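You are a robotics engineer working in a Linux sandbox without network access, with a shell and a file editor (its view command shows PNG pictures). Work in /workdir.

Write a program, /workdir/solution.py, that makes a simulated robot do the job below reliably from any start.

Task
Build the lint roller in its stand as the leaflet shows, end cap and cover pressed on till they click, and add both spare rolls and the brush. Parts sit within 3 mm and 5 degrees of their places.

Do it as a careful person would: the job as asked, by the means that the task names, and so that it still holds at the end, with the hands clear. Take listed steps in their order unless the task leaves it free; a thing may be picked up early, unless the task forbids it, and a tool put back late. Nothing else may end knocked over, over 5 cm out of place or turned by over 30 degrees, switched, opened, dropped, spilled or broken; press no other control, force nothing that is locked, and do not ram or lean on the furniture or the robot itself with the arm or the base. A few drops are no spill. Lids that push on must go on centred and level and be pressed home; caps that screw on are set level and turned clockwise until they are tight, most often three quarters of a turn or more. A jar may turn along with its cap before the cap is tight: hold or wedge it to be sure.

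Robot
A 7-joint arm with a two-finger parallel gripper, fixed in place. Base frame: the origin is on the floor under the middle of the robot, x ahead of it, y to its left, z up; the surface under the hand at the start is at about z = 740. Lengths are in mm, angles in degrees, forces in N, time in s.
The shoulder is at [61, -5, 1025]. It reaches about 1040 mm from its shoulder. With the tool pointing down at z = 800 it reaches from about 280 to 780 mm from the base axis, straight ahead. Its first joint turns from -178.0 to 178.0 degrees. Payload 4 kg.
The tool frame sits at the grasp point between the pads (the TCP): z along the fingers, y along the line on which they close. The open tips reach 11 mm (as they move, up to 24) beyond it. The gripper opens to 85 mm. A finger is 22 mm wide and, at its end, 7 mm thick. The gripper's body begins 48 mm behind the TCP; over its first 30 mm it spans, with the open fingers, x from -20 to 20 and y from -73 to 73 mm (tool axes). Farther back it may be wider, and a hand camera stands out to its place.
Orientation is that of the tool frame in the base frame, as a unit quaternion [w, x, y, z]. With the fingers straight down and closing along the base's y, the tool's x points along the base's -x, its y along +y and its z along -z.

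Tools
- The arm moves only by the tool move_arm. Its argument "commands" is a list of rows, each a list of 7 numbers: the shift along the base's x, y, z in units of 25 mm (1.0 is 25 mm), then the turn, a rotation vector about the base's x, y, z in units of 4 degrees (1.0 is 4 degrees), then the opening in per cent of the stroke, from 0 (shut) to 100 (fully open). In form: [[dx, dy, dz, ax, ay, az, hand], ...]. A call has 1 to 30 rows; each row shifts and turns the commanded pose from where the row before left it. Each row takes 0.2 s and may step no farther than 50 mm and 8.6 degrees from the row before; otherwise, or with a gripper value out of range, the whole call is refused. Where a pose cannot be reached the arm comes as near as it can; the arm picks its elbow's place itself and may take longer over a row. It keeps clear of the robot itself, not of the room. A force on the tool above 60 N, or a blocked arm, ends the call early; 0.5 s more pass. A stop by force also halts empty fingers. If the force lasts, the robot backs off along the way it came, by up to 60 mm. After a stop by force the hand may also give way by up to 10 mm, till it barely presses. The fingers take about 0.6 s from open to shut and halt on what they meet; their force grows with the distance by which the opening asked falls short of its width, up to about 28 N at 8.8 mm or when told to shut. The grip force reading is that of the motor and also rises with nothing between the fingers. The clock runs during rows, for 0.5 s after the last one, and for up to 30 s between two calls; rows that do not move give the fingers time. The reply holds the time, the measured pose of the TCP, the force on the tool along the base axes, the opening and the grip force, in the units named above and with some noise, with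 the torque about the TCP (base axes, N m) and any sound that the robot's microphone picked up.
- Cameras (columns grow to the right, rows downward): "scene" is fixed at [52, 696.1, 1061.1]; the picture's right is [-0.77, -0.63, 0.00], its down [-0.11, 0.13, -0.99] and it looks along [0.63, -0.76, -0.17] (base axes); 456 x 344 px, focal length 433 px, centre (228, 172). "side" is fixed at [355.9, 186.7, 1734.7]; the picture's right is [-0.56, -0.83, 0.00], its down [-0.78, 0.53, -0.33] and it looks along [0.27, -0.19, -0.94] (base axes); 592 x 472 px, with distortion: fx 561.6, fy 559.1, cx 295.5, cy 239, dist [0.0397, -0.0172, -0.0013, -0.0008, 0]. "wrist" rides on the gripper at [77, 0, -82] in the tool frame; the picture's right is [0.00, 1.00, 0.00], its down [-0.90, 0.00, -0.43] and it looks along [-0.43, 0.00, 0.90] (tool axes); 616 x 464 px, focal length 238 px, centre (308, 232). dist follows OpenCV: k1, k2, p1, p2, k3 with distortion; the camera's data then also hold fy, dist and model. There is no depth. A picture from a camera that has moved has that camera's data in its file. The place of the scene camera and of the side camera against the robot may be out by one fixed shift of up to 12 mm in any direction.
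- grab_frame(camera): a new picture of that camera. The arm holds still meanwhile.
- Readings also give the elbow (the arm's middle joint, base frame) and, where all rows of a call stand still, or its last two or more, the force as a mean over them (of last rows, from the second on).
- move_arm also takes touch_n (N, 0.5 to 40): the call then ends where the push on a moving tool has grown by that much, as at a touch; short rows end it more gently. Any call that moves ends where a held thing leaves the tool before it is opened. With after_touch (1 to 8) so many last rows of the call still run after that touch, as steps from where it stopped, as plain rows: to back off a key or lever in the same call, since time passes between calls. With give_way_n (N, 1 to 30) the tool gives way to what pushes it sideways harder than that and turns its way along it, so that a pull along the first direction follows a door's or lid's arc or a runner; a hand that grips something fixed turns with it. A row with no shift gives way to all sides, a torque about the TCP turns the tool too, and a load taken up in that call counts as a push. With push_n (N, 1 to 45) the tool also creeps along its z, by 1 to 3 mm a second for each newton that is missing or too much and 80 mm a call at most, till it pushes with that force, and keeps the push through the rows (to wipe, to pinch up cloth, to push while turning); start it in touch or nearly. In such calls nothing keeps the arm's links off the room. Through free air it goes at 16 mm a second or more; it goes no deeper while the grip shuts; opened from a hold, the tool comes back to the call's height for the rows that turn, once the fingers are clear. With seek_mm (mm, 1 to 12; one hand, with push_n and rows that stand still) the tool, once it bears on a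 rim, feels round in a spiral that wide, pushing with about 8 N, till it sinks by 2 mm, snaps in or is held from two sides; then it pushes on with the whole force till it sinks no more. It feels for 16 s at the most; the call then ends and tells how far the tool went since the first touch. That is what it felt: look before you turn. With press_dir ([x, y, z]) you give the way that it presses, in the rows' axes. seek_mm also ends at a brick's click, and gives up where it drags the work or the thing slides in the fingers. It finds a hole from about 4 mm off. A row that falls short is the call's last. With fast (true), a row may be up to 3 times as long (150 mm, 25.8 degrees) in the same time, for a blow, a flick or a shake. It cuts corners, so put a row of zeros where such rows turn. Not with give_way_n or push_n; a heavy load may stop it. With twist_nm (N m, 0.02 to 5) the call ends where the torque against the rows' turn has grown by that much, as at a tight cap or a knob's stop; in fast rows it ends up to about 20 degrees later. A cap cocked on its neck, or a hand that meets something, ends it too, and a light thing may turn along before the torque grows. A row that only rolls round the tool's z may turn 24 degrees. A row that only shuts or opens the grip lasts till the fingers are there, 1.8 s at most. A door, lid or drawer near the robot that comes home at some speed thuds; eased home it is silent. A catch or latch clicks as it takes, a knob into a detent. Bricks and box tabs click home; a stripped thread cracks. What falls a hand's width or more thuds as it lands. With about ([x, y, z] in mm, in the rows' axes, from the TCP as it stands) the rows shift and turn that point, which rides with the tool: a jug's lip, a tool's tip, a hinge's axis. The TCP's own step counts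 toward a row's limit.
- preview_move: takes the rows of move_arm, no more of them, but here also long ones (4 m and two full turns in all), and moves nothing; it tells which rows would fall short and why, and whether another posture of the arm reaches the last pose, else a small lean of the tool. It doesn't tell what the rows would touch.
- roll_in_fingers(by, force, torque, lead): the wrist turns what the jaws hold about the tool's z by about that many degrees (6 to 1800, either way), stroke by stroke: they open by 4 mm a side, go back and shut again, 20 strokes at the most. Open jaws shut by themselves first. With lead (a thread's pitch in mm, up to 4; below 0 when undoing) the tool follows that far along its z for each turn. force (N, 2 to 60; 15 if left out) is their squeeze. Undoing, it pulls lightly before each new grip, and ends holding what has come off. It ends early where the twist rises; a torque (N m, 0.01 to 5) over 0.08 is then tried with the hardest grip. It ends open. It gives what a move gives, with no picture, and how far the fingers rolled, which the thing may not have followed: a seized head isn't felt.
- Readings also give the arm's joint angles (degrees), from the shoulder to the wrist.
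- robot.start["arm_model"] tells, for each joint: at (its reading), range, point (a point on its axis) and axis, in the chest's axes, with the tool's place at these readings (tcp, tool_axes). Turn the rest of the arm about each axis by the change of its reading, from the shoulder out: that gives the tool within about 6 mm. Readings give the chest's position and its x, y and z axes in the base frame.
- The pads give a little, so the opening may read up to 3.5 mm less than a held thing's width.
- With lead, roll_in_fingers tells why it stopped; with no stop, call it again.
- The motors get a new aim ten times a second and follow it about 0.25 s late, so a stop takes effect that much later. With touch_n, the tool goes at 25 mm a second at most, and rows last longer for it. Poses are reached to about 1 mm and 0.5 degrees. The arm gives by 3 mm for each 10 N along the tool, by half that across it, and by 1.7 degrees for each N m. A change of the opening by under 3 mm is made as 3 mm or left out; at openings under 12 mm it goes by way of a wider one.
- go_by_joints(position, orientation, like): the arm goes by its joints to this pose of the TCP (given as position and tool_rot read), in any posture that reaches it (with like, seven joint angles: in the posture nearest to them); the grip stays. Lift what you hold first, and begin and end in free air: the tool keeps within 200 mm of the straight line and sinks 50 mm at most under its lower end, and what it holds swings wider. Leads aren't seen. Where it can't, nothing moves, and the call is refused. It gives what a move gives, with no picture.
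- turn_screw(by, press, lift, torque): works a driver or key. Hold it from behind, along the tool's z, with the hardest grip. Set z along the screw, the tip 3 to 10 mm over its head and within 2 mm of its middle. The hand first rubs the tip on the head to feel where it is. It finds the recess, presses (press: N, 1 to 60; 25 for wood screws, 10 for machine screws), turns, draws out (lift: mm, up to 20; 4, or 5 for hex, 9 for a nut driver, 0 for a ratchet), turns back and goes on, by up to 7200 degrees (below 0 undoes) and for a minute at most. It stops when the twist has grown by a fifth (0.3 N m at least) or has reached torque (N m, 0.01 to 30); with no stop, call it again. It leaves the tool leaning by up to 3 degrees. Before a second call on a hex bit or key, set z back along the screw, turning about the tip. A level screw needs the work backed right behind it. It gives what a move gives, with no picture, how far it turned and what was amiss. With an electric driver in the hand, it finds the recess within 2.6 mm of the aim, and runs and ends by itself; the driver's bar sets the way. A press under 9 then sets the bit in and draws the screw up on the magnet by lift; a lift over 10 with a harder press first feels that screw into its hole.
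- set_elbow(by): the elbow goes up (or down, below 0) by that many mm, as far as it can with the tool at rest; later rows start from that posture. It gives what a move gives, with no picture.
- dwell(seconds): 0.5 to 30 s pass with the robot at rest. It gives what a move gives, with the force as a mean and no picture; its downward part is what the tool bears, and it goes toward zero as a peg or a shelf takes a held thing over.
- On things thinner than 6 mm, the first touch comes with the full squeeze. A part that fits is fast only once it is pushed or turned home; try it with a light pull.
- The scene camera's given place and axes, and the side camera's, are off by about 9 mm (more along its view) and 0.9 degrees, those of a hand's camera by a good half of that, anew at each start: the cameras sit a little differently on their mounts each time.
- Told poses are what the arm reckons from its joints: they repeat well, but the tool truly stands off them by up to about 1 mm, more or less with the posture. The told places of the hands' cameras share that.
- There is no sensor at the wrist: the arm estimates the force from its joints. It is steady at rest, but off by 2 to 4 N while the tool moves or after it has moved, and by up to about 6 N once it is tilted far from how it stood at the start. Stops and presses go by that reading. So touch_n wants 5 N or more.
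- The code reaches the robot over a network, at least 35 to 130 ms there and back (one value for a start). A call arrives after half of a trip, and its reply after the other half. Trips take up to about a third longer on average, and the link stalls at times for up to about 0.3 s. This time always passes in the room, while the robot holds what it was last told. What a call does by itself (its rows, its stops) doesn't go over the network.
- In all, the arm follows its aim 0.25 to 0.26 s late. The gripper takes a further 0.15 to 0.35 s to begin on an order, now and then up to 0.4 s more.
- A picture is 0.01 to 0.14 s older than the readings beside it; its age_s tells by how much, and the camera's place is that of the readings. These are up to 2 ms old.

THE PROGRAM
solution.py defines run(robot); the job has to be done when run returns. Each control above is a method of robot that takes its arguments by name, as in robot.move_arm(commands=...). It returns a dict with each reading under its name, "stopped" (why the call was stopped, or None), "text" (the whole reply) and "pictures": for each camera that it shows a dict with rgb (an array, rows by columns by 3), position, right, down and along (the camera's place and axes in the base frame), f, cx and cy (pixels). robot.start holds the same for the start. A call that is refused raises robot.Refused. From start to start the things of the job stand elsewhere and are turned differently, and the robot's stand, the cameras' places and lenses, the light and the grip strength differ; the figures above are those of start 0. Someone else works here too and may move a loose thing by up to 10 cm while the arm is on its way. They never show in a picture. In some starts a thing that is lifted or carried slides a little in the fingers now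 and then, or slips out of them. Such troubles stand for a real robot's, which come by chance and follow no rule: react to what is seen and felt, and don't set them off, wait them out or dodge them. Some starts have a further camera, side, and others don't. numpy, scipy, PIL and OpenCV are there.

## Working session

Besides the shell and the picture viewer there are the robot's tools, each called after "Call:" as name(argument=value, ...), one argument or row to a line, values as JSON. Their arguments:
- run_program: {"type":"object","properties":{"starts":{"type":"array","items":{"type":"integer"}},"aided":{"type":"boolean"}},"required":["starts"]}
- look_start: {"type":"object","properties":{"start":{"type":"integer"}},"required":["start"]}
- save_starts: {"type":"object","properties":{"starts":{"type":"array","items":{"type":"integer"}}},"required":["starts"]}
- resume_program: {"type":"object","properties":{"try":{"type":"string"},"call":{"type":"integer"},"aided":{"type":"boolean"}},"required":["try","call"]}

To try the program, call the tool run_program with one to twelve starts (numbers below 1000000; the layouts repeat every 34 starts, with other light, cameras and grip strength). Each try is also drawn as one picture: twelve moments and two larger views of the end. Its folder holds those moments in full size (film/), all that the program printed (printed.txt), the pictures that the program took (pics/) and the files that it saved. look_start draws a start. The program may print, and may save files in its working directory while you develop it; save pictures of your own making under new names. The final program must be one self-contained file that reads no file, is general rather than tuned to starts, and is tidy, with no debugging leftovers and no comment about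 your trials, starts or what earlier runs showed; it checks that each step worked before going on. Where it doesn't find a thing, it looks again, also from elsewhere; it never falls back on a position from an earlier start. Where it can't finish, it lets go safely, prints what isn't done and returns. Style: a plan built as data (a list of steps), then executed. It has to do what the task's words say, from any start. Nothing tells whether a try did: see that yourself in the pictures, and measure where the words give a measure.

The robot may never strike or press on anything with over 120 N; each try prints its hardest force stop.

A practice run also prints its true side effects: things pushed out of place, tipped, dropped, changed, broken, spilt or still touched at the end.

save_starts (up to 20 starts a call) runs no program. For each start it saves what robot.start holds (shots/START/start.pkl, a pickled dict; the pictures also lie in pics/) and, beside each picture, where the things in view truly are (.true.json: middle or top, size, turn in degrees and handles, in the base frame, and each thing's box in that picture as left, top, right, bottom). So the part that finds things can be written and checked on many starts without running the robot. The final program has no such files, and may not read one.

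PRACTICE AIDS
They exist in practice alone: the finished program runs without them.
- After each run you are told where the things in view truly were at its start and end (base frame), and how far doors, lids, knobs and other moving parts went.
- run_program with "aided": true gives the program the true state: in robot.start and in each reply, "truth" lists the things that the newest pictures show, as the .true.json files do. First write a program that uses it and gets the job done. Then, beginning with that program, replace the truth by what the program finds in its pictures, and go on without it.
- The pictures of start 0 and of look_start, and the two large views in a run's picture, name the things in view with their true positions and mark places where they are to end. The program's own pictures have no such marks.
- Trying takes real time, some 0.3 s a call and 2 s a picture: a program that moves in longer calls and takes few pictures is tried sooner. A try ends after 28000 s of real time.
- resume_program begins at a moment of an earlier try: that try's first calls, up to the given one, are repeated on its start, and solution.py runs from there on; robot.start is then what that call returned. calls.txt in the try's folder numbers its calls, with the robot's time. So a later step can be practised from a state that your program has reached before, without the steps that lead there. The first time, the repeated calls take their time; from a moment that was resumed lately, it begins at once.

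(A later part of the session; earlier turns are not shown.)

```bash
cd /workdir; cat src/b_pictures.py src/d_seeing.py
```

```text
# ---------------------------------------------------------------- pictures

class Lens:
    """The hand camera's mount: where it is said to sit on the tool, and how far off that is."""

    def __init__(self):
        self.pairs, self.calibrated = [], False
        self.mount, self.bias, self.error = np.eye(4), np.zeros(3), np.eye(4)

    def note(self, tool, picture):
        """Learns the told mount, and the fixed shift of told camera places against the arm's readings."""
        if self.calibrated:
            return
        self.pairs.append((tool, told_pose(picture)))
        A = np.vstack([np.c_[T[:3, :3], np.eye(3)] for T, _ in self.pairs] + [np.c_[np.zeros((3, 3)), 0.1 * np.eye(3)]])
        b = np.concatenate([C[:3, 3] - T[:3, 3] for T, C in self.pairs] + [np.zeros(3)])
        x = np.linalg.lstsq(A, b, rcond=None)[0]
        turned = Rotation.from_matrix([T[:3, :3].T @ C[:3, :3] for T, C in self.pairs]).mean()
        self.mount, self.bias = pose(x[:3], turned.as_matrix()), x[3:]


def told_pose(picture):
    axes = np.stack([picture['right'], picture['down'], picture['along']], 1)
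    return pose(picture['position'], Rotation.from_matrix(axes).as_matrix())


class View:
    """One picture of the hand camera."""

    GRADES = 4000

    def __init__(self, picture, lens, opening):
        self.lens, self.opening, self.told = lens, opening, told_pose(picture)
        self.focal = np.array([picture['f'], picture.get('fy', picture['f'])])
        self.centre = np.array([picture['cx'], picture['cy']]) - 0.5
        self.rgb = np.asarray(picture['rgb'])
        if 'dist' in picture:
            K = np.array([[self.focal[0], 0, self.centre[0]], [0, self.focal[1], self.centre[1]], [0, 0, 1]])
            self.rgb = cv2.undistort(self.rgb, K, np.asarray(picture['dist'], float))
        logs = np.log(self.rgb.astype(np.float32) + 15)
        grey = logs.mean(2, keepdims=True)
        self.contrast = np.int16(self.GRADES * cv2.GaussianBlur(grey + 1.5 * (logs - grey), (0, 0), 0.6))
        self.colours = None
        self.mask_hand()

    @property
    def tones(self):
        """For each pixel, on a log scale: red against green, blue against green, and green."""
        red, green, blue = cv2.split(np.log(cv2.GaussianBlur(self.rgb.astype(np.float32), (0, 0), 1.0) + 6))
        return np.dstack([red - green, blue - green, green])

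    @property
    def T(self):
        return moved(self.told, -self.lens.bias) @ self.lens.error

    @property
    def tool(self):
        return moved(self.told, -self.lens.bias) @ inv(self.lens.mount)

    @property
    def eye(self):
        return self.T[:3, 3]

    def project(self, points):
        local = apply(inv(self.T), points)
        return local[..., :2] / np.maximum(local[..., 2:], 1) * self.focal + self.centre

    def mask_hand(self):
        """Marks the pixels that show the room, not the hand."""
        self.room = np.zeros(self.rgb.shape[:2], np.uint8)
        self.room[4:-4, 4:-4] = 1
        pads, links = finger_balls(self.opening)
        cube = np.array([(x, y, z) for x in (-1, 1) for y in (-1, 1) for z in (-1, 1)])
        body = np.vstack([links, PALM_BALLS, WRIST_BALLS[:1]])
        groups = [pads[pads[:, 1] * side > 0] for side in (1, -1)] + [ball[None] for ball in body]
        for balls in groups:
            corners = (balls[:, None, :3] + cube * (balls[:, None, 3:] + 1)).reshape(-1, 3)
            pixels = np.clip(self.project(apply(self.tool, corners)), -3000, 3000)
            cv2.fillConvexPoly(self.room, cv2.convexHull(pixels.astype(np.int32)), 0)

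    def silhouettes(self, things, offset):
        """Marks the pixels that the things cover, with a margin of offset mm."""
        image = np.zeros_like(self.room)
        for thing in things:
            for prism in thing.shape:
                pixels = self.project(apply(thing.T, skin([prism], 10, offset)))
                cv2.fillConvexPoly(image, cv2.convexHull(np.clip(pixels, -3e4, 3e4).round().astype(np.int32)), 1)
        return image

    def sample(self, image, pixels):
        """Values of an image at pixels (any array of them); zero outside the picture."""
        if not len(pixels):
            return np.zeros(pixels.shape[:-1] + image.shape[2:])
        grid = np.reshape(pixels, (len(pixels), -1, 2)).astype(np.float32)
        values = cv2.remap(image, grid, None, cv2.INTER_LINEAR)
        return values.reshape(pixels.shape[:-1] + image.shape[2:])

    def colour(self, name):
        """How surely each pixel of the room has a colour, from 0 to 1."""
        return self.colours[name] * self.room / np.float32(255)

    def shows(self, points):
        return self.sample(self.room, self.project(points)) > 0

    def edge_strength(self, pixels, normals, reach):
        """Contrast across each contour point, every half pixel out to reach on both sides."""
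        steps = np.arange(-reach - 1, reach + 1.01, 0.5)
        across = pixels[:, None] + steps[:, None] * normals[:, None]
        along = (normals[:, ::-1] * [1, -1])[:, None]
        profile = sum(self.sample(self.contrast, across + k * along) / (3 * self.GRADES) for k in (-1, 0, 1))
        return steps[1:-1], np.linalg.norm(profile[:, 2:] - profile[:, :-2], axis=2)

    def nearest_edges(self, pixels, normals, reach):
        """Offset along the normal and strength of the likeliest edge near each contour point."""
        steps, g = self.edge_strength(pixels, normals, reach)
        peaks = (g[:, 1:-1] >= g[:, :-2]) & (g[:, 1:-1] > g[:, 2:])
        at = np.argmax(peaks * np.sqrt(g[:, 1:-1]) * np.exp(-(steps[1:-1] / reach) ** 2), 1)
        rows = np.arange(len(g))
        a, b, c = (g[rows, at + k] for k in range(3))
        found = peaks[rows, at]
        return (steps[at + 1] + 0.25 * (a - c) / np.minimum(a - 2 * b + c, -1e-9)) * found, b * found

    def trace(self, points, tangents):
        """Pixels and picture normals of contour points."""
        pixels = self.project(points)
        along = unit(self.project(points + 0.1 * tangents) - pixels)
        return pixels, along[:, ::-1] * [1, -1]

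    def in_sight(self, points, things):
        """Which points neither the hand nor any of the opaque things hides."""
        seen = self.shows(points)
        for thing in things:
            if thing.kind != 'cover' and seen.any():
                local = inv(thing.T)
                seen[seen] = ~blocked(thing.shape, apply(local, points[seen]), apply(local, self.eye))
        return seen

    def contour_of(self, thing, others=()):
        """The points and tangents of a thing's contour that this picture can show."""
        P, tangents = contour(thing.shape, apply(inv(thing.T), self.eye))
        points = apply(thing.T, P)
        seen = self.in_sight(points, [thing, *(t for t in others if t is not thing)])
        return points[seen], tangents[seen] @ thing.T[:3, :3].T

    def misfit(self, points, tangents, reach):
        """For contour points: pixels to the edge, weights, and pixels gained per mm of shift."""
        pixels, normals = self.trace(points, tangents)
        offset, strength = self.nearest_edges(pixels, normals, reach)
        local = apply(inv(self.T), points)
        gain = normals * self.focal / local[:, 2:]
        gain = np.c_[gain, -(gain * local[:, :2]).sum(1) / local[:, 2]]
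        return offset, np.clip((strength - 0.015) / 0.06, 0, 1), gain @ self.T[:3, :3].T


class Palette:
    """Sorts pixels by how their colour differs from the green of the bench in this light."""

    def __init__(self, views):
        tones = np.vstack([view.tones[view.room > 0][::7] for view in views])
        tones = tones[(tones[:, 2] > 3.3) & (np.abs(tones[:, 1] + 0.25) < 0.3)]
        counts, edges = np.histogram(tones[:, 0], 100, (-0.45, 0.3))
        counts = ndimage.gaussian_filter1d(counts.astype(float), 1.5)
        greenest = np.argmax((counts == ndimage.maximum_filter1d(counts, 9)) & (counts > 0.08 * counts.max()))
        bench = tones[np.abs(tones[:, 0] - edges[greenest] - 0.004) < 0.04]
        self.green = np.median(bench, 0)
        bands = np.array_split((bench - self.green)[np.argsort(bench[:, 2])], 12)
        self.tints = np.array([(np.median(b[:, 2]), np.median(b[:, 1] - 1.5 * b[:, 0])) for b in bands]).T

    def paint(self, view):
        """Gives the view a picture for each colour."""
        red, blue, light = cv2.split(view.tones - self.green)
        greenish = ramp(red - 0.4 * np.maximum(blue, 0), 0.07, 0.04) * ramp(red, -0.2, -0.14) * ramp(light, -1.9, -1.6)
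        tint = blue - 1.5 * red - np.interp(light, *self.tints).astype(np.float32)
        greenish *= 1 - ramp(red, 0.05, 0.08) * ramp(light, 0.6, 0.8)
        shade = light - cv2.blur(light * greenish, (91, 91)) / (cv2.blur(greenish, (91, 91)) + 0.01)
        colours = {
            'bench': greenish * ramp(np.abs(blue + 0.04), 0.3, 0.25),
            'clear': greenish * ramp(tint, 0.01, 0.08) * ramp(blue, 0.35, 0.3),
            'tinted': ramp(tint, -0.1, 0.4),
            'teal': ramp(red, -0.12, -0.25) * ramp(blue, 0.45, 0.3),
            'cream': ramp(red, 0.1, 0.16) * ramp(red, 0.42, 0.34) * ramp(blue, -0.04, -0.12) * ramp(blue, -0.9, -0.7),
            'pale': ramp(red, 0.03, 0.08) * ramp(red, 0.32, 0.26) * ramp(blue, -0.16, -0.08) * ramp(light, -1.1, -0.7),
            'dark': ramp(red, 0.03, 0.08) * ramp(blue, -0.3, -0.2) * ramp(np.minimum(shade, 1.5 - 5 * red), 0, -0.45),
        }
        view.colours = {name: (255 * image).astype(np.uint8) for name, image in colours.items()}


def twist_gain(gain, points, pivot):
    """Pixels gained per mm of shift and per degree of turn about pivot."""
    return np.c_[gain, np.radians(np.cross(points - pivot, gain))]


def robust_step(J, offset, weight, scale, stiffness, pull):
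    """Least squares step that heeds outliers little; stiffness draws the step toward pull."""
    step = np.zeros(J.shape[1])
    for _ in range(6):
        w = weight / (1 + ((offset - J @ step) / scale) ** 2)
        step = np.linalg.solve((J.T * w) @ J + np.diag(stiffness), (J.T * w) @ offset + stiffness * pull)
    return step


# ---------------------------------------------------------------- finding things

def probes(kind):
    """Points just inside a thing, and points round it that some picture should show clear of it."""
    shape = SHAPES[kind]
    if kind == 'leaflet':
        foot = [(x, 10, 8) for x in range(-200, 201, 20)]
        sides = [(x, 0, z) for x in (-222, 222) for z in range(10, 200, 20)]
        return np.array([(x, 0, z) for x in range(-200, 201, 50) for z in (10, 60, 130)]), np.array(foot + sides)
    if kind == 'stand':
        return skin(shape[:1], 16, -5), skin(shape[:1], 16, 7)
    inner, outer = skin(shape, 11, -2.5), skin(shape, 11, 6.5)
    if kind == 'spool':
        inner = np.vstack([inner[::2], skin([tube(10, 79, 80)], 4)])
    return inner, outer[distance_to(shape, outer) > 6]


class Space:
    """Cells over the bench, and what a set of pictures shows at them."""

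    STEP = np.array([4.0, 4.0, 8.0])

    def __init__(self, views, level):
        self.views = views
        eyes = np.array([view.eye[:2] for view in views])
        self.origin = np.r_[eyes.min(0) - 380, level + 4]
        self.size = np.r_[(np.ptp(eyes, axis=0) + 760) // self.STEP[:2], 1].astype(int)
        green = self.colour('bench')[0][0] > 0.4
        green = cv2.morphologyEx(green.astype(np.uint8), cv2.MORPH_OPEN, np.ones((7, 7)))
        if not green.any():
            raise Trouble('the bench is not in sight')
        rim = cv2.convexHull(cv2.findNonZero(green))
        x, y, width, depth = cv2.boundingRect(rim)
        self.origin += np.array([x - 10, y - 10, 0]) * self.STEP
        self.size = np.array([width + 20, depth + 20, 34])
        self.bench = cv2.fillConvexPoly(np.zeros(self.size[1::-1], np.uint8), rim - [x - 10, y - 10], 1) > 0

    def gather(self, images):
        """For each cell, the mean and the least of the images at the pixels that show it."""
        count, total = np.zeros((2, *self.size[::-1]), np.uint16)
        least = np.full(self.size[::-1], 255, np.uint8)
        for view, image in zip(self.views, images):
            coded = ((image * 254 + 1) * view.room).astype(np.uint8)
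            camera = np.r_[np.c_[np.diag(view.focal), view.centre], [[0, 0, 1]]] @ inv(view.T)[:3]
            cells = camera @ pose(self.origin, np.diag(self.STEP))
            ahead = cells[2, 0] * np.arange(self.size[0]) + cells[2, 1] * np.arange(self.size[1])[:, None]
            for k in range(self.size[2]):
                plane = np.c_[cells[:, :2], cells[:, 3] + k * cells[:, 2]]
                layer = cv2.warpPerspective(coded, plane, tuple(self.size[:2]),
                                            flags=cv2.WARP_INVERSE_MAP | cv2.INTER_NEAREST) * (ahead > -plane[2, 2])
                count[k] += layer > 0
                total[k] += layer
                np.minimum(least[k], layer - np.uint8(1), out=least[k])
        return (total - count) / np.maximum(count * np.float32(254), 508), least * (count > 0) / np.float32(254)

    def colour(self, name):
        return self.gather(view.colour(name) for view in self.views)

    def index(self, points):
        """Flat cell offsets of points that are given from a spot on the bench."""
        cells = np.maximum(np.round((points - [0, 0, 4]) / self.STEP), [-1e9, -1e9, 0]).astype(int)
        return cells @ [1, self.size[0], self.size[0] * self.size[1]]

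    def footprints(self, things):
        image = np.zeros(self.size[1::-1], np.uint8)
        for thing in things:
            cells = (apply(thing.T, skin(thing.shape[:1], 10)) - self.origin) / self.STEP
            cv2.fillConvexPoly(image, cv2.convexHull(cells[:, :2].round().astype(np.int32)), 1)
        return image > 0

    def search(self, kind, known):
        """For each way of resting, likely things of a kind with their scores, best first.

        A thing is likely where its colour fills it in all pictures, and ends at its skin.
        """
        mean, least = self.colour(COLOURS[kind])
        mean = (3 * mean + least) / 4
        inner, outer = probes(kind)
        allowed = self.bench & ~self.footprints(known)
        if kind in ('leaflet', 'stand'):
            allowed[::2], allowed[:, ::2] = False, False
        for rest in RESTS[kind]:
            base = at_rest(kind, rest).T
            step = 360 if kind in ROUND and not rest[1] else {'leaflet': 3, 'stand': 5}.get(kind, 12)
            core = self.index(apply(base, inner.mean(0)) * UP)
            cells = np.flatnonzero(allowed)
            cells = cells[mean.take(cells + core) > (0.1 if kind in ('roll', 'spool') else 0.35)]
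            best, yaws = np.zeros((2, allowed.size))
            for yaw in range(0, 360, step):
                T = turn('z', yaw) @ base
                around = apply(T, outer)
                filled = mean.take(cells[:, None] + self.index(apply(T, inner)), mode='clip').mean(1)
                spilt = least.take(cells[:, None] + self.index(around[around[:, 2] > 0]), mode='clip').mean(1)
                score = filled * (1 - spilt) ** 2
                better = score > best[cells]
                best[cells[better]], yaws[cells[better]] = score[better], yaw
            peaks = np.flatnonzero(best == ndimage.maximum_filter(best.reshape(allowed.shape), 7).ravel().clip(0.2))
            peaks = peaks[np.argsort(-best[peaks])]
            spots = np.c_[peaks % self.size[0], peaks // self.size[0], 0 * peaks] * self.STEP + self.origin - 4 * UP
            yield [(best[c], Thing(kind, shift(*spot) @ turn('z', yaws[c]) @ base)) for c, spot in zip(peaks, spots)]


# ---------------------------------------------------------------- measuring things

ON_BENCH = (30, 30, 0.01, 0.01, 0.01, 30)
LEAST_RATING = dict(cover=0.8, leaflet=1.0)


def edges_of(things, views, others, reach):
    """For each view that shows the things: the view, contour points, and their misfit."""
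    for view in views:
        points, tangents = map(np.vstack, zip(*(view.contour_of(thing, [*things, *others]) for thing in things)))
        if len(points) >= 8:
            offset, weight, gain = view.misfit(points, tangents, reach)
            yield view, points, offset, weight * min(1, 30 / len(points)) / 0.4 ** 2, gain


def refine(things, views, others, play=ON_BENCH, frame=None, reaches=(6, 4, 3, 2, 2)):
    """Shifts and turns the things as one until their contours lie on edges; play is how far is likely, in frame."""
    frame = shift(*things[0].middle) if frame is None else frame
    local, total = [inv(frame) @ thing.T for thing in things], np.zeros(6)
    for reach in reaches:
        rows = [(twist_gain(gain, points, frame[:3, 3]) @ np.kron(np.eye(2), frame[:3, :3]), offset, weight)
                for _, points, offset, weight, gain in edges_of(things, views, others, reach)]
        if rows:
            total += robust_step(*map(np.concatenate, zip(*rows)), max(reach / 5, 0.5), 1 / np.square(play), -total)
        for thing, T in zip(things, local):
            thing.T = frame @ twist(total) @ T


Match = namedtuple('Match', 'seen colour edges')


def match(thing, views, others):
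    """How much of a thing the views can show, the share of that in its colour, and the share of its contour on edges."""
    others = [other for other in others if other is not thing]
    points = thing.skin(9 if thing.length < 200 else 30, -2.5)
    values = np.concatenate([view.sample(view.colour(COLOURS[thing.kind]), view.project(points))
                             [view.in_sight(points, others)] for view in views])
    hit = whole = 0.0
    for view in views:
        rim, tangents = view.contour_of(thing, others)
        if len(rim) >= 8:
            offset, weight, _ = view.misfit(rim, tangents, 2.5)
            lengths = np.linalg.norm(np.cross(tangents, unit(rim - view.eye)), axis=1)
            hit, whole = hit + lengths @ (weight * (np.abs(offset) < 0.9)), whole + lengths.sum()
    return Match(len(values) / len(points), values.mean() if len(values) else 0.0, hit / max(whole, 1))


def open_end_first(cover, views):
    """Evidence that a cover is the right way round: through its open end one sees a single wall, so less tint."""
    disc, evidence = skin([tube(r, 0, 0) for r in (6, 12, 18)], 5), 0.0
    for view in views:
        bench, tinted = view.colour('bench'), view.colour('tinted')
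        for sign, z in ((1, 0), (-1, cover.length)):
            ray = apply(inv(cover.T), view.eye) - z * UP
            slant = min(abs(ray[2]) / np.hypot(*ray[:2]), 0.9)
            end, body = (view.project(apply(cover.T, disc + (z + sign * d) * UP)) for d in (0, 50 * slant + 5))
            usable = view.sample(bench, end) * view.sample(bench, body)
            step = np.clip(view.sample(tinted, body) - view.sample(tinted, end), -0.16, 0.16)
            evidence += sign * (usable * step).mean() * slant * (300 / np.linalg.norm(ray)) ** 2
    return evidence


def flipped(thing):
    """The same thing end over end."""
    return Thing(thing.kind, thing.T @ shift(z=thing.length) @ turn('y', 180))


def best_views(thing, views, count=6):
    points = thing.skin(25)
    return sorted(views, key=lambda view: -view.shows(points).mean() / np.linalg.norm(view.eye - thing.middle))[:count]


def find(space, kind, known, count=1):
    """Up to count things of a kind that rest on the bench apart from the known ones."""
    rated, guesses = [], []
    for likely in space.search(kind, known):
        guesses += itertools.islice((pair for pair in likely if not any(map(pair[1].overlaps, known))), count + 2)
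    for score, guess in guesses:
        views = best_views(guess, space.views)
        others = {'stand': [turn('z', 180)], 'cover': [shift(z=z) for z in (-9, 9) if lean_of(guess.T) > 45]}
        for change in [np.eye(4), *others.get(kind, [])]:
            thing = Thing(kind, guess.T @ change)
            refine([thing], views, known)
            seen, colour, edges = match(thing, views, known)
            if seen > 1 and score + edges > LEAST_RATING.get(kind, 1.15):
                rated.append((score + edges, thing))
    found = []
    for _, thing in sorted(rated, key=lambda pair: -pair[0]):
        if len(found) < count and not any(map(thing.overlaps, found)):
            found.append(flipped(thing) if kind == 'cover' and open_end_first(thing, space.views) < 0 else thing)
    return found


def pad_contour():
    """Points and tangents, in tool axes, on the edges of the wide open finger pads."""
    rows = []
    for side in (1, -1):
        inner, outer = side * 42.94, side * 49.43
        rows += [(x, y, z, 0, 0, 1) for x, y in ((-11.06, inner), (11.06, outer)) for z in np.linspace(-21, 5.4, 14)]
        rows += [(x, inner, 11.77, 1, 0, 0) for x in np.linspace(-5.7, 5.7, 8)]
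        rows += [(9.15, y, 10.52, 0, 1, 0) for y in inner + (outer - inner) * np.linspace(0.2, 0.8, 6)]
    return np.hsplit(np.array(rows), 2)


def hand_view(views):
    """A view in which the room is blurred away and the open fingers stay sharp."""
    view = copy.copy(views[0])
    view.contrast = np.int16(np.median([v.contrast for v in views], 0, overwrite_input=True))
    return view


def place_camera(lens, view):
    """Finds roughly where the camera sits on the hand, from where the finger pads appear."""
    points, tangents = pad_contour()
    lens.error = np.eye(4)
    pixels, normals = view.trace(apply(view.tool, points), tangents @ view.tool[:3, :3].T)
    slope = [cv2.Sobel(np.float32(view.contrast.mean(2)), cv2.CV_32F, *order) for order in ((1, 0), (0, 1))]
    slope = cv2.GaussianBlur(np.dstack(slope), (0, 0), 1.0)
    offsets, scores = np.mgrid[-21:21.1:1.5, -12:12.1:0.8, -12:12.1:0.8].reshape(3, -1).T[:, ::-1], []
    for batch in np.array_split(offsets, 30):
        local = apply(inv(lens.mount), points) - batch[:, None]
        across = (view.sample(slope, local[..., :2] / local[..., 2:] * view.focal + view.centre) * normals).sum(2)
        scores.append(np.sqrt(np.abs(across)).sum(1))
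    lens.error = shift(*offsets[np.argmax(np.concatenate(scores))])


def calibrate(lens, hand, views, things):
    """Fits the camera's mount, the things and the height of the bench together. Gives the change in that height."""
    pads, tangents = pad_contour()
    rise = 0.0
    for reach in (8, 6, 4, 3, 2, 2):
        points = apply(hand.tool, pads)
        offset, weight, gain = hand.misfit(points, tangents @ hand.tool[:3, :3].T, min(reach, 3))
        rows = [(None, hand, points, offset, weight / 0.4 ** 2, gain)]
        rows += [(k, *row) for k, thing in enumerate(things) for row in edges_of([thing], views, things, reach)]
        blocks = []
        for k, view, points, offset, weight, gain in rows:
            J = np.zeros((len(points), 7 + 3 * len(things)))
            J[:, :6] = -twist_gain(gain, points, view.eye) @ np.kron(np.eye(2), view.T[:3, :3])
            if k is not None:
                J[:, [7 + 3 * k, 8 + 3 * k, 6, 9 + 3 * k]] = twist_gain(gain, points, things[k].middle)[:, [0, 1, 2, 5]]
            blocks.append((J, offset, weight))
        stiffness = np.full(7 + 3 * len(things), 0.3)
        step = robust_step(*map(np.concatenate, zip(*blocks)), max(reach / 5, 0.4), stiffness, 0 * stiffness)
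        lens.error = lens.error @ twist(step[:6])
        rise += step[6]
        for thing, (x, y, yaw) in zip(things, step[7:].reshape(-1, 3)):
            thing.T = shift(*thing.middle) @ twist([x, y, step[6], 0, 0, yaw]) @ shift(*-thing.middle) @ thing.T
    return rise
```

```bash
cd /workdir; cat src/e_bench.py src/f_planning.py
```

```text
# ---------------------------------------------------------------- the bench

class Clutter:
    """Whatever else stands on the bench: the cells that no picture shows empty, piled up from its top."""

    def __init__(self, space, things):
        covered = [(view, view.silhouettes(things, 3)) for view in space.views]
        solid = space.gather(np.maximum(1 - view.colour('bench'), known) for view, known in covered)[0] > 0.9
        strange = space.gather((1 - view.colour('bench')) * (1 - known) for view, known in covered)[0] > 0.3
        filled = solid & strange & ndimage.binary_erosion(space.bench, iterations=3)
        filled[0] = ndimage.binary_opening(filled[0], np.ones((3, 3)))
        for k in range(1, len(filled)):
            filled[k] &= filled[k - 1]
        self.standing, self.inland = (
            np.argwhere(ndimage.binary_erosion(cells, iterations=margin))[:, ::-1] * space.STEP[:2] + space.origin[:2]
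            for cells, margin in ((filled[0], 3), (space.bench, 18)))
        self.origin, self.filled = space.origin, filled
        flat = np.array([cv2.distanceTransform(np.uint8(~layer), cv2.DIST_L2, 0) for layer in filled]).clip(0, 200)
        flat, heights = flat * np.float32(Space.STEP[0]), np.float32(Space.STEP[2] * np.arange(len(filled)))
        self.gap = np.array([np.hypot(flat, heights[:, None, None] - z).min(0) for z in heights])

    def distance(self, points):
        cells = ((points - self.origin) / Space.STEP).reshape(-1, 3).T[::-1]
        gap = ndimage.map_coordinates(self.gap, cells, order=1, mode='nearest')
        return (gap + np.maximum(cells[0] - len(self.gap) + 1, 0) * Space.STEP[2]).reshape(points.shape[:-1])


class Bench:
    """What is where: the stand with the parts built into it, the loose things, and the clutter."""

    def __init__(self, arm):
        self.arm, self.level, self.surveys = arm, TABLE, 0
        self.stand, self.built, self.loose, self.clutter, self.palette = None, [], [], None, None

    @property
    def things(self):
        return [*filter(None, [self.stand]), *self.built, *self.loose]

    def spare(self, kind):
        return [thing for thing in self.loose if thing.kind == kind]

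    def next_for(self, step):
        """The parts to choose from for a step: one that is perched over the seat, or else all of its kind."""
        mouth = apply(self.seat(step), step.entry * UP)
        return [part for part in self.spare(step.kind) if part.distance(mouth) < 5] or self.spare(step.kind)

    def seat(self, step):
        base = next(thing for thing in self.things if thing.kind == step.on)
        return base.T @ shift(*step.seat)

    def overlook(self, bearing, radius, tilt):
        """Takes a picture from high over the bench."""
        chain = self.arm.chain
        goal = (shift(*chain.shoulder[:2], TABLE + 320) @ turn('z', bearing) @ shift(radius) @ turn('y', -tilt) @ DOWNWARD)
        self.arm.swing(chain.solve(goal[None], [bearing, 20, 0, 85, 0, 45, 0], 40)[0][0])
        return self.arm.picture()

    def sweep(self):
        """Pictures along the bench to both of its ends, each time from somewhat other places."""
        arm, views, bearings = self.arm, [], []
        phase = self.surveys * 0.382 % 1
        self.surveys += 1
        arm.step(UP * max(TABLE + 320 - arm.T[2, 3], 0))
        arm.grip(STROKE)
        first = arm.chain.bearing(arm.T[:3, 3]) + 18 * phase
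        for way in (np.arange(first, -100, -18), np.arange(first + 18, 110, 18)):
            with suppress(Trouble):
                for bearing in way:
                    views.append(self.overlook(bearing, 420 + 40 * phase, 28))
                    Palette(views).paint(views[-1])
                    if views[-1].colour('bench')[:, 270:346].mean() < 0.06:
                        break
                    bearings.append(bearing)
        for bearing in sorted(bearings)[:0:-1]:
            with suppress(Trouble):
                views.append(self.overlook(bearing - 9, 630 - 50 * phase, 20))
        if len(views) < 3:
            raise Trouble('the arm finds no way to look over the bench')
        return views

    def paint(self, views):
        for view in views:
            view.mask_hand()
        self.palette = Palette(views)
        for view in views:
            self.palette.paint(view)
        return Space(views, self.level)

    def survey(self):
        """Looks over the whole bench: finds the stand, how far the plan has come, and the parts still to go."""
        views, lens = self.sweep(), self.arm.lens
        if not lens.calibrated:
            hand = hand_view(views)
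            place_camera(lens, hand)
            space = self.paint(views)
            marks = next(space.search('roll', []))[:3] + next(space.search('handle', []))[:1]
            self.level = TABLE + calibrate(lens, hand, views, [thing for score, thing in marks if score > 0.6])
        space = self.paint(views)
        self.loose = find(space, 'leaflet', [])
        self.find_stand(space)
        wanted = [step.kind for step in PLAN[len(self.built):]]
        for kind in SHAPES:
            if kind in wanted:
                self.loose += find(space, kind, self.things, wanted.count(kind))
        if lens.calibrated and wanted and len(self.spare(wanted[0])) < wanted.count(wanted[0]):
            step, closest = PLAN[len(self.built)], best_views(self.stand, views)
            if not self.confirm(step, closest):
                self.find_perched(step, closest)
        if not lens.calibrated:
            self.level += calibrate(lens, hand, views, [t for t in self.things if t.kind not in ('leaflet', 'cover')])
            lens.calibrated = len(self.loose) >= len(wanted) - 2
        self.clutter = Clutter(space, self.things)
        return views

    def find_stand(self, space):
        if self.stand:
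            with suppress(Trouble):
                return self.measure_build(best_views(self.stand, space.views))
        found = find(space, 'stand', self.loose)
        if not found:
            raise Trouble('the stand is not to be seen')
        self.stand = self.stand or found[0]
        self.move_stand(found[0].T)
        self.measure_build(best_views(self.stand, space.views))

    def move_stand(self, T):
        change = T @ inv(self.stand.T)
        for thing in (self.stand, *self.built):
            thing.T = change @ thing.T

    def measure_build(self, views):
        """Measures where the stand is and how the roller leans in it, if the views show enough of them."""
        stand, others = copy.copy(self.stand), self.things[1:]
        refine([stand], views, others, (3, 3, 0.1, 0.01, 0.01, 2))
        seen, _, edges = match(stand, views, others)
        if seen < 0.15:
            return
        if edges < 0.5:
            raise Trouble('the stand is not where it was')
        self.move_stand(stand.T)
        roller = [part for part, step in zip(self.built, PLAN) if 'handle' in (step.kind, step.on)]
        if roller:
            refine(roller, views, self.things, (0.15, 0.15, 0.01, 0.3, 0.3, 0.01), roller[0].T @ shift(z=15))

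    def confirm(self, step, views):
        """Counts the step's part as built in if the pictures show it in its seat."""
        part = Thing(step.kind, self.seat(step))
        refine([part], views, self.things, (0.5, 0.5, 0.5, 0.5, 0.5, 0.3), part.T, (8, 6, 4, 3, 2))
        seated = (match(part, views, self.things).edges > (0.4 if part.kind == 'cover' else 0.5)
                  and np.linalg.norm(part.middle - apply(self.seat(step), UP * part.length / 2)) < 5)
        if seated:
            self.built.append(part if step.kind == 'handle' else Thing(step.kind, self.seat(step)))
        return seated

    def find_perched(self, step, views):
        """Looks for the step's part caught on the top of its post or in the mouth of its hole."""
        mouth, guesses = self.seat(step) @ shift(z=step.entry), []
        for x, y in itertools.product((-18, 0, 18), repeat=2):
            guesses.append(Thing(step.kind, mouth @ twist([0, 0, -5, x, y, 0])))
            refine(guesses[-1:], views, self.things, (3, 3, 3, 8, 8, 2), guesses[-1].T, (10, 8, 6, 4, 3, 2))
        edges, part = max(((match(guess, views, self.things).edges, guess) for guess in guesses), key=lambda pair: pair[0])
        if edges > 0.55:
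            self.loose.append(part)

    def look(self):
        view = self.arm.picture()
        self.palette.paint(view)
        return view

    def measure(self, part, view):
        """Measures a loose part anew from close by."""
        again = copy.copy(part)
        others = [thing for thing in self.things if thing is not part]
        refine([again], [view], others, (2, 2, 0.01, 0.01, 0.01, 2), reaches=(8, 6, 4, 3, 2, 2))
        seen, colour, edges = match(again, [view], others)
        if seen > 0.1 and colour + edges < (0.5 if part.kind == 'cover' else 0.9):
            raise Trouble(f'the {part.kind} is not where it was')
        part.T = again.T

    def check(self, view, load=None):
        """Makes sure that what the view shows of the bench is as it was."""
        for thing in self.loose:
            if thing is not load and thing.kind != 'leaflet':
                seen, colour, edges = match(thing, [view], self.things)
                if seen > 0.6 and colour < 0.3 and edges < 0.35:
                    raise Trouble(f'the {thing.kind} has been moved')
        feet = np.c_[self.clutter.standing, np.full(len(self.clutter.standing), self.level + 4)]
        pixels = view.project(feet[np.linalg.norm(feet - self.arm.T[:3, 3], axis=1) < 300])
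        if view.sample(view.colour('bench') * (1 - view.silhouettes(self.things, 3)), pixels).sum() > 60:
            raise Trouble('something on the bench has been moved')


# ---------------------------------------------------------------- planning

# Where on its axis each part is held, and the opening that is asked for to hold it.
# A roll is held with no more than ROLL_SQUEEZE: pressed oval, it would bind on its post.
HOLDS = dict(handle=(135, 0), spool=(66, 0), roll=(68, 42), cap=(11, 0), cover=(75, 51), brush=(95, 0))
ROLL_SQUEEZE = 3.2
TILTS = (-75, -60, -45, -30, -15, 0, 10, 20, 30, 40, 50, 62, 75, 88)
STAND_OFF, NEAR, LIFT, HOVER, PLAY = 120.0, 40.0, 70.0, 14.0, 18.0

# Grip.T is the tool in the part's axes; a Station is a grip's pose, spun about the part's axis, with its postures.
Grip = namedtuple('Grip', 'T width opening cost')
Station = namedtuple('Station', 'cost grip part spin tool clear raised')


def grips_for(part, height, tilts, opening=0.0):
    """Ways to hold a part at a height on its axis, with the tool tilted off it and the finger tips kept off the bench."""
    half = next(s.half for s in part.shape if s.z0 < height < s.z1)
    room = apply(part.T, UP * height)[2] - part.skin(8)[:, 2].min() - 2.5
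    ideal = 10 if lean_of(part.T) < 45 else 55
    bites = [20] if room > 25 else [min(room, 20), min(room, 20) - 3]
    for side, tilt, bite in itertools.product([0] if part.kind in ROUND else [0, 90], tilts, bites):
        width, slant = 2 * half[0 if side else 1], min(abs(tilt), 180 - abs(tilt))
        T = shift(z=height) @ turn('z', side) @ turn('y', -tilt) @ DOWNWARD @ shift(z=bite - finger_tip(width))
        cost = 0.2 * abs(slant - ideal) + 4 * (tilt < 0) + 6 * (slant > 65) + bites[0] - bite
        yield Grip(T, width, max(width + PLAY, opening), cost)


def way_out(tool):
    """The direction in which the open hand leaves a part: half way between up and straight back."""
    return unit(UP - tool[..., :3, 2])


def carried(poses, balls):
    centres = balls[:, :3] @ poses[..., :3, :3].swapaxes(-1, -2) + poses[..., None, :3, 3]
    return np.concatenate([centres, np.broadcast_to(balls[:, 3:], (*centres.shape[:-1], 1))], -1)


def strain(q):
    """How poorly a posture suits fine straight moves: wrist or elbow straight, joints near their ends."""
    swivel, elbow, twisted, wrist, roll = np.moveaxis(np.abs(q[..., 2:]), -1, 0)
    return (12 * ramp(wrist, 22, 6) + 25 * ramp(elbow, 32, 8) + 15 * ramp(wrist, 100, 112) + 15 * ramp(elbow, 130, 140)
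            + 15 * ramp(np.maximum(roll, twisted), 135, 170) + 0.03 * (swivel + twisted + roll))


class Planner:
    """Chooses grips and ways that keep the arm clear of everything on the bench."""

    def __init__(self, arm, bench):
        self.arm, self.chain, self.bench = arm, arm.chain, bench

    def gaps(self, balls, things):
        """Least distances of sets of balls from the bench top, from the clutter and from each of the things."""
        centres, radii = balls[..., :3], balls[..., 3]
        gaps = [centres[..., 2] - self.bench.level + 3 * (radii < 4), self.bench.clutter.distance(centres) + 2]
        for thing in things:
            gap = np.linalg.norm(centres - thing.middle, axis=-1) - thing.radius
            near = gap - radii < 30
            gap[near] = thing.distance(centres[near])
            gaps.append(gap)
        return np.stack([(gap - radii).min(-1) for gap in gaps], -1)

    def forearm(self, q):
        joints = self.chain.forward(q)[1]
        centres = np.linspace(joints[:, 3], joints[:, 5], 6, axis=1)
        return np.concatenate([centres, np.full((*centres.shape[:2], 1), 52)], -1)

    def stations(self, part, poses, grip, rise, others, before):
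        """The best way to have the grip on the part at one of the poses, coming from a posture before; or None.

        The open hand has to come and go along its way out, and the shut one to rise straight up.
        """
        spins = range(0, 360, 15 if part.kind in ROUND else 180)
        options = [(T, spin) for T in poses for spin in spins]
        tools = np.array([T @ turn('z', spin) @ grip.T for T, spin in options])
        keep = np.flatnonzero(tools[:, 2, 2] < 0.05)
        gaps = np.full((len(tools), 2 + len(others)), np.inf)
        opened, shut = hand_balls(grip.opening), hand_balls(grip.width)
        outward, upward = way_out(tools), np.tile(UP, (len(tools), 1))
        for balls, ways, lengths in ((opened, outward, np.arange(0, STAND_OFF + 1, 24)),
                                     (shut, upward, np.linspace(0, rise, 4))):
            for length in lengths:
                swept = carried(moved(tools[keep], length * ways[keep]), balls)
                gaps[keep] = np.minimum(gaps[keep], self.gaps(swept, others))
                keep = keep[gaps[keep].min(1) > 3]
        if not len(keep) or (distance_to(part.shape, apply(grip.T, opened[:, :3])) - opened[:, 3]).min() < 3:
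            return None
        q, short = self.chain.postures(tools[keep])
        index = np.repeat(keep, q.shape[1])[short.ravel() < 1]
        q = q[short < 1]
        if not len(q):
            return None
        clear, far = self.chain.solve(moved(tools[index], STAND_OFF * outward[index]), q, 12)
        raised, high = self.chain.solve(moved(tools[index], rise * UP), q, 12)
        strains = np.max([strain(k) for k in (q, clear, raised)], 0)
        turned = np.maximum(np.abs(clear - q), np.abs(raised - q)).max(1)
        cost = (60 * np.exp(-gaps[index] / 6).sum(1) + strains + 30 * ramp(turned, 35, 70)
                + 0.04 * np.abs(q - before).max(1)
                + 1e3 * ((np.maximum(far, high) > 1) | (self.gaps(self.forearm(q), others).min(1) < 10)))
        k = np.argmin(cost)
        if cost[k] < 1e3:
            return Station(cost[k], grip, *options[index[k]], tools[index[k]], clear[k], raised[k])

    def transfer(self, part, starts, goals, rise, grips):
        """The best pair of stations that takes the part from a start to a goal in one grip, with its cost."""
        others = [thing for thing in self.bench.things if thing is not part]
        picks = filter(None, (self.stations(part, starts, grip, LIFT, others, self.arm.q) for grip in grips))
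        best = np.inf, None, None
        for pick in sorted(picks, key=lambda pick: pick.cost + pick.grip.cost):
            if pick.cost + pick.grip.cost < best[0]:
                place = self.stations(part, goals, pick.grip, rise, others, pick.raised)
                if place and pick.cost + pick.grip.cost + place.cost < best[0]:
                    best = pick.cost + pick.grip.cost + place.cost, pick, place
        return best

    def build_in(self, part, step):
        either_end = part.kind in ('spool', 'roll') and lean_of(part.T) > 45
        starts = [part.T, flipped(part).T][:1 + either_end]
        grips = grips_for(part, HOLDS[part.kind][0], TILTS)
        return self.transfer(part, starts, [self.bench.seat(step)], step.entry + HOVER, grips)

    def park(self, part):
        """A transfer to a free spot, for a part that cannot be built in from where and how it is.

        A part that is not upright is gripped near either end, askew if need be, and is laid down turned.
        """
        hold, spot, upright = HOLDS[part.kind][0], self.free_spot(part), lean_of(part.T) < 45
        goals = [at_rest(part.kind, rest, yaw, spot).T for rest in RESTS[part.kind] if upright == (rest[1] == 0)
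                 for yaw in range(0, 360, 360 if upright and part.kind in ROUND else 30)]
        if upright:
            return self.transfer(part, [part.T], goals, LIFT, grips_for(part, hold, TILTS))
        plans = []
        for height, tilts in ((hold, np.arange(30, 91, 12)), (part.length - hold, np.arange(102, 151, 12))):
            point = apply(part.T, UP * height)
            starts = [shift(*point) @ turn('z', skew) @ shift(*-point) @ part.T for skew in (0, -13, 13, -26, 26)]
            plans.append(self.transfer(part, starts, goals, LIFT, grips_for(part, height, [*tilts, *-tilts], STROKE)))
        return min(plans, key=lambda plan: plan[0])

    def free_spot(self, part):
        """The roomiest spot on the bench within easy reach."""
        bench = self.bench
        spots = np.c_[bench.clutter.inland, np.full(len(bench.clutter.inland), bench.level)]
        obstacles = [bench.clutter, *(thing for thing in bench.things if thing is not part)]
        room = np.min([obstacle.distance(spots + 10 * UP) for obstacle in obstacles], 0)
        reach = np.linalg.norm((spots - self.chain.shoulder)[:, :2], axis=1)
        return spots[np.argmax(np.minimum(room, 110) - 0.3 * np.abs(reach - 560).clip(60)
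                               - 0.02 * np.linalg.norm(spots - bench.stand.middle, axis=1))]

    def route(self, goal, load=None):
        """Postures to pass on the way to a goal posture: straight there, or over the top of what is in the way."""
        balls, others = hand_balls(self.arm.opening), [thing for thing in self.bench.things if thing is not load]
        if load:
            points = apply(inv(self.arm.T), load.skin(12))
            balls = np.vstack([balls, np.c_[points, np.full(len(points), 4.0)]])
        ends = np.array([self.arm.q, goal])
        tools = self.chain.forward(ends)[0]

        def clearance(q):
            path = self.chain.forward(q)[0]
            return self.gaps(np.concatenate([carried(path, balls), self.forearm(q)], 1), others).min(1), path[:, :3, 3]

        def clear(a, b, margin):
            """Whether the way between two postures keeps the margin, or near the ends half of the gap there."""
            gaps, path = clearance(np.linspace(a, b, int(np.abs(b - a).max() / 1.5) + 2))
            off_ends = np.linalg.norm(path[:, None] - tools[:, :3, 3], axis=2)
            return (gaps > (near_ends + 0.007 * margin * off_ends).min(1).clip(None, margin)).all()

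        end_gaps, ladders = clearance(ends)[0], []
        near_ends = np.minimum(end_gaps / 2, end_gaps - 2)
        for q in ends:
            rungs = [(lift * (1 + pull), self.chain.lifted(q, lift, pull * lift))
                     for lift, pull in itertools.product((50, 110, 180, 260), (0, 0.6))]
            ladders.append([(0, q)] + [rung for rung in rungs if clear(q, rung[1], 8)])
        for margin in (28, 16, 8):
            for (_, a), (_, b) in sorted(itertools.product(*ladders), key=lambda pair: pair[0][0] + pair[1][0]):
                if clear(a, b, margin):
                    return [a, b, goal]
        raise Trouble('no clear way for the arm')

    def travel(self, goal, load=None):
        for posture in self.route(goal, load):
            if np.abs(posture - self.arm.q).max() > 0.7:
                self.arm.swing(posture)
```

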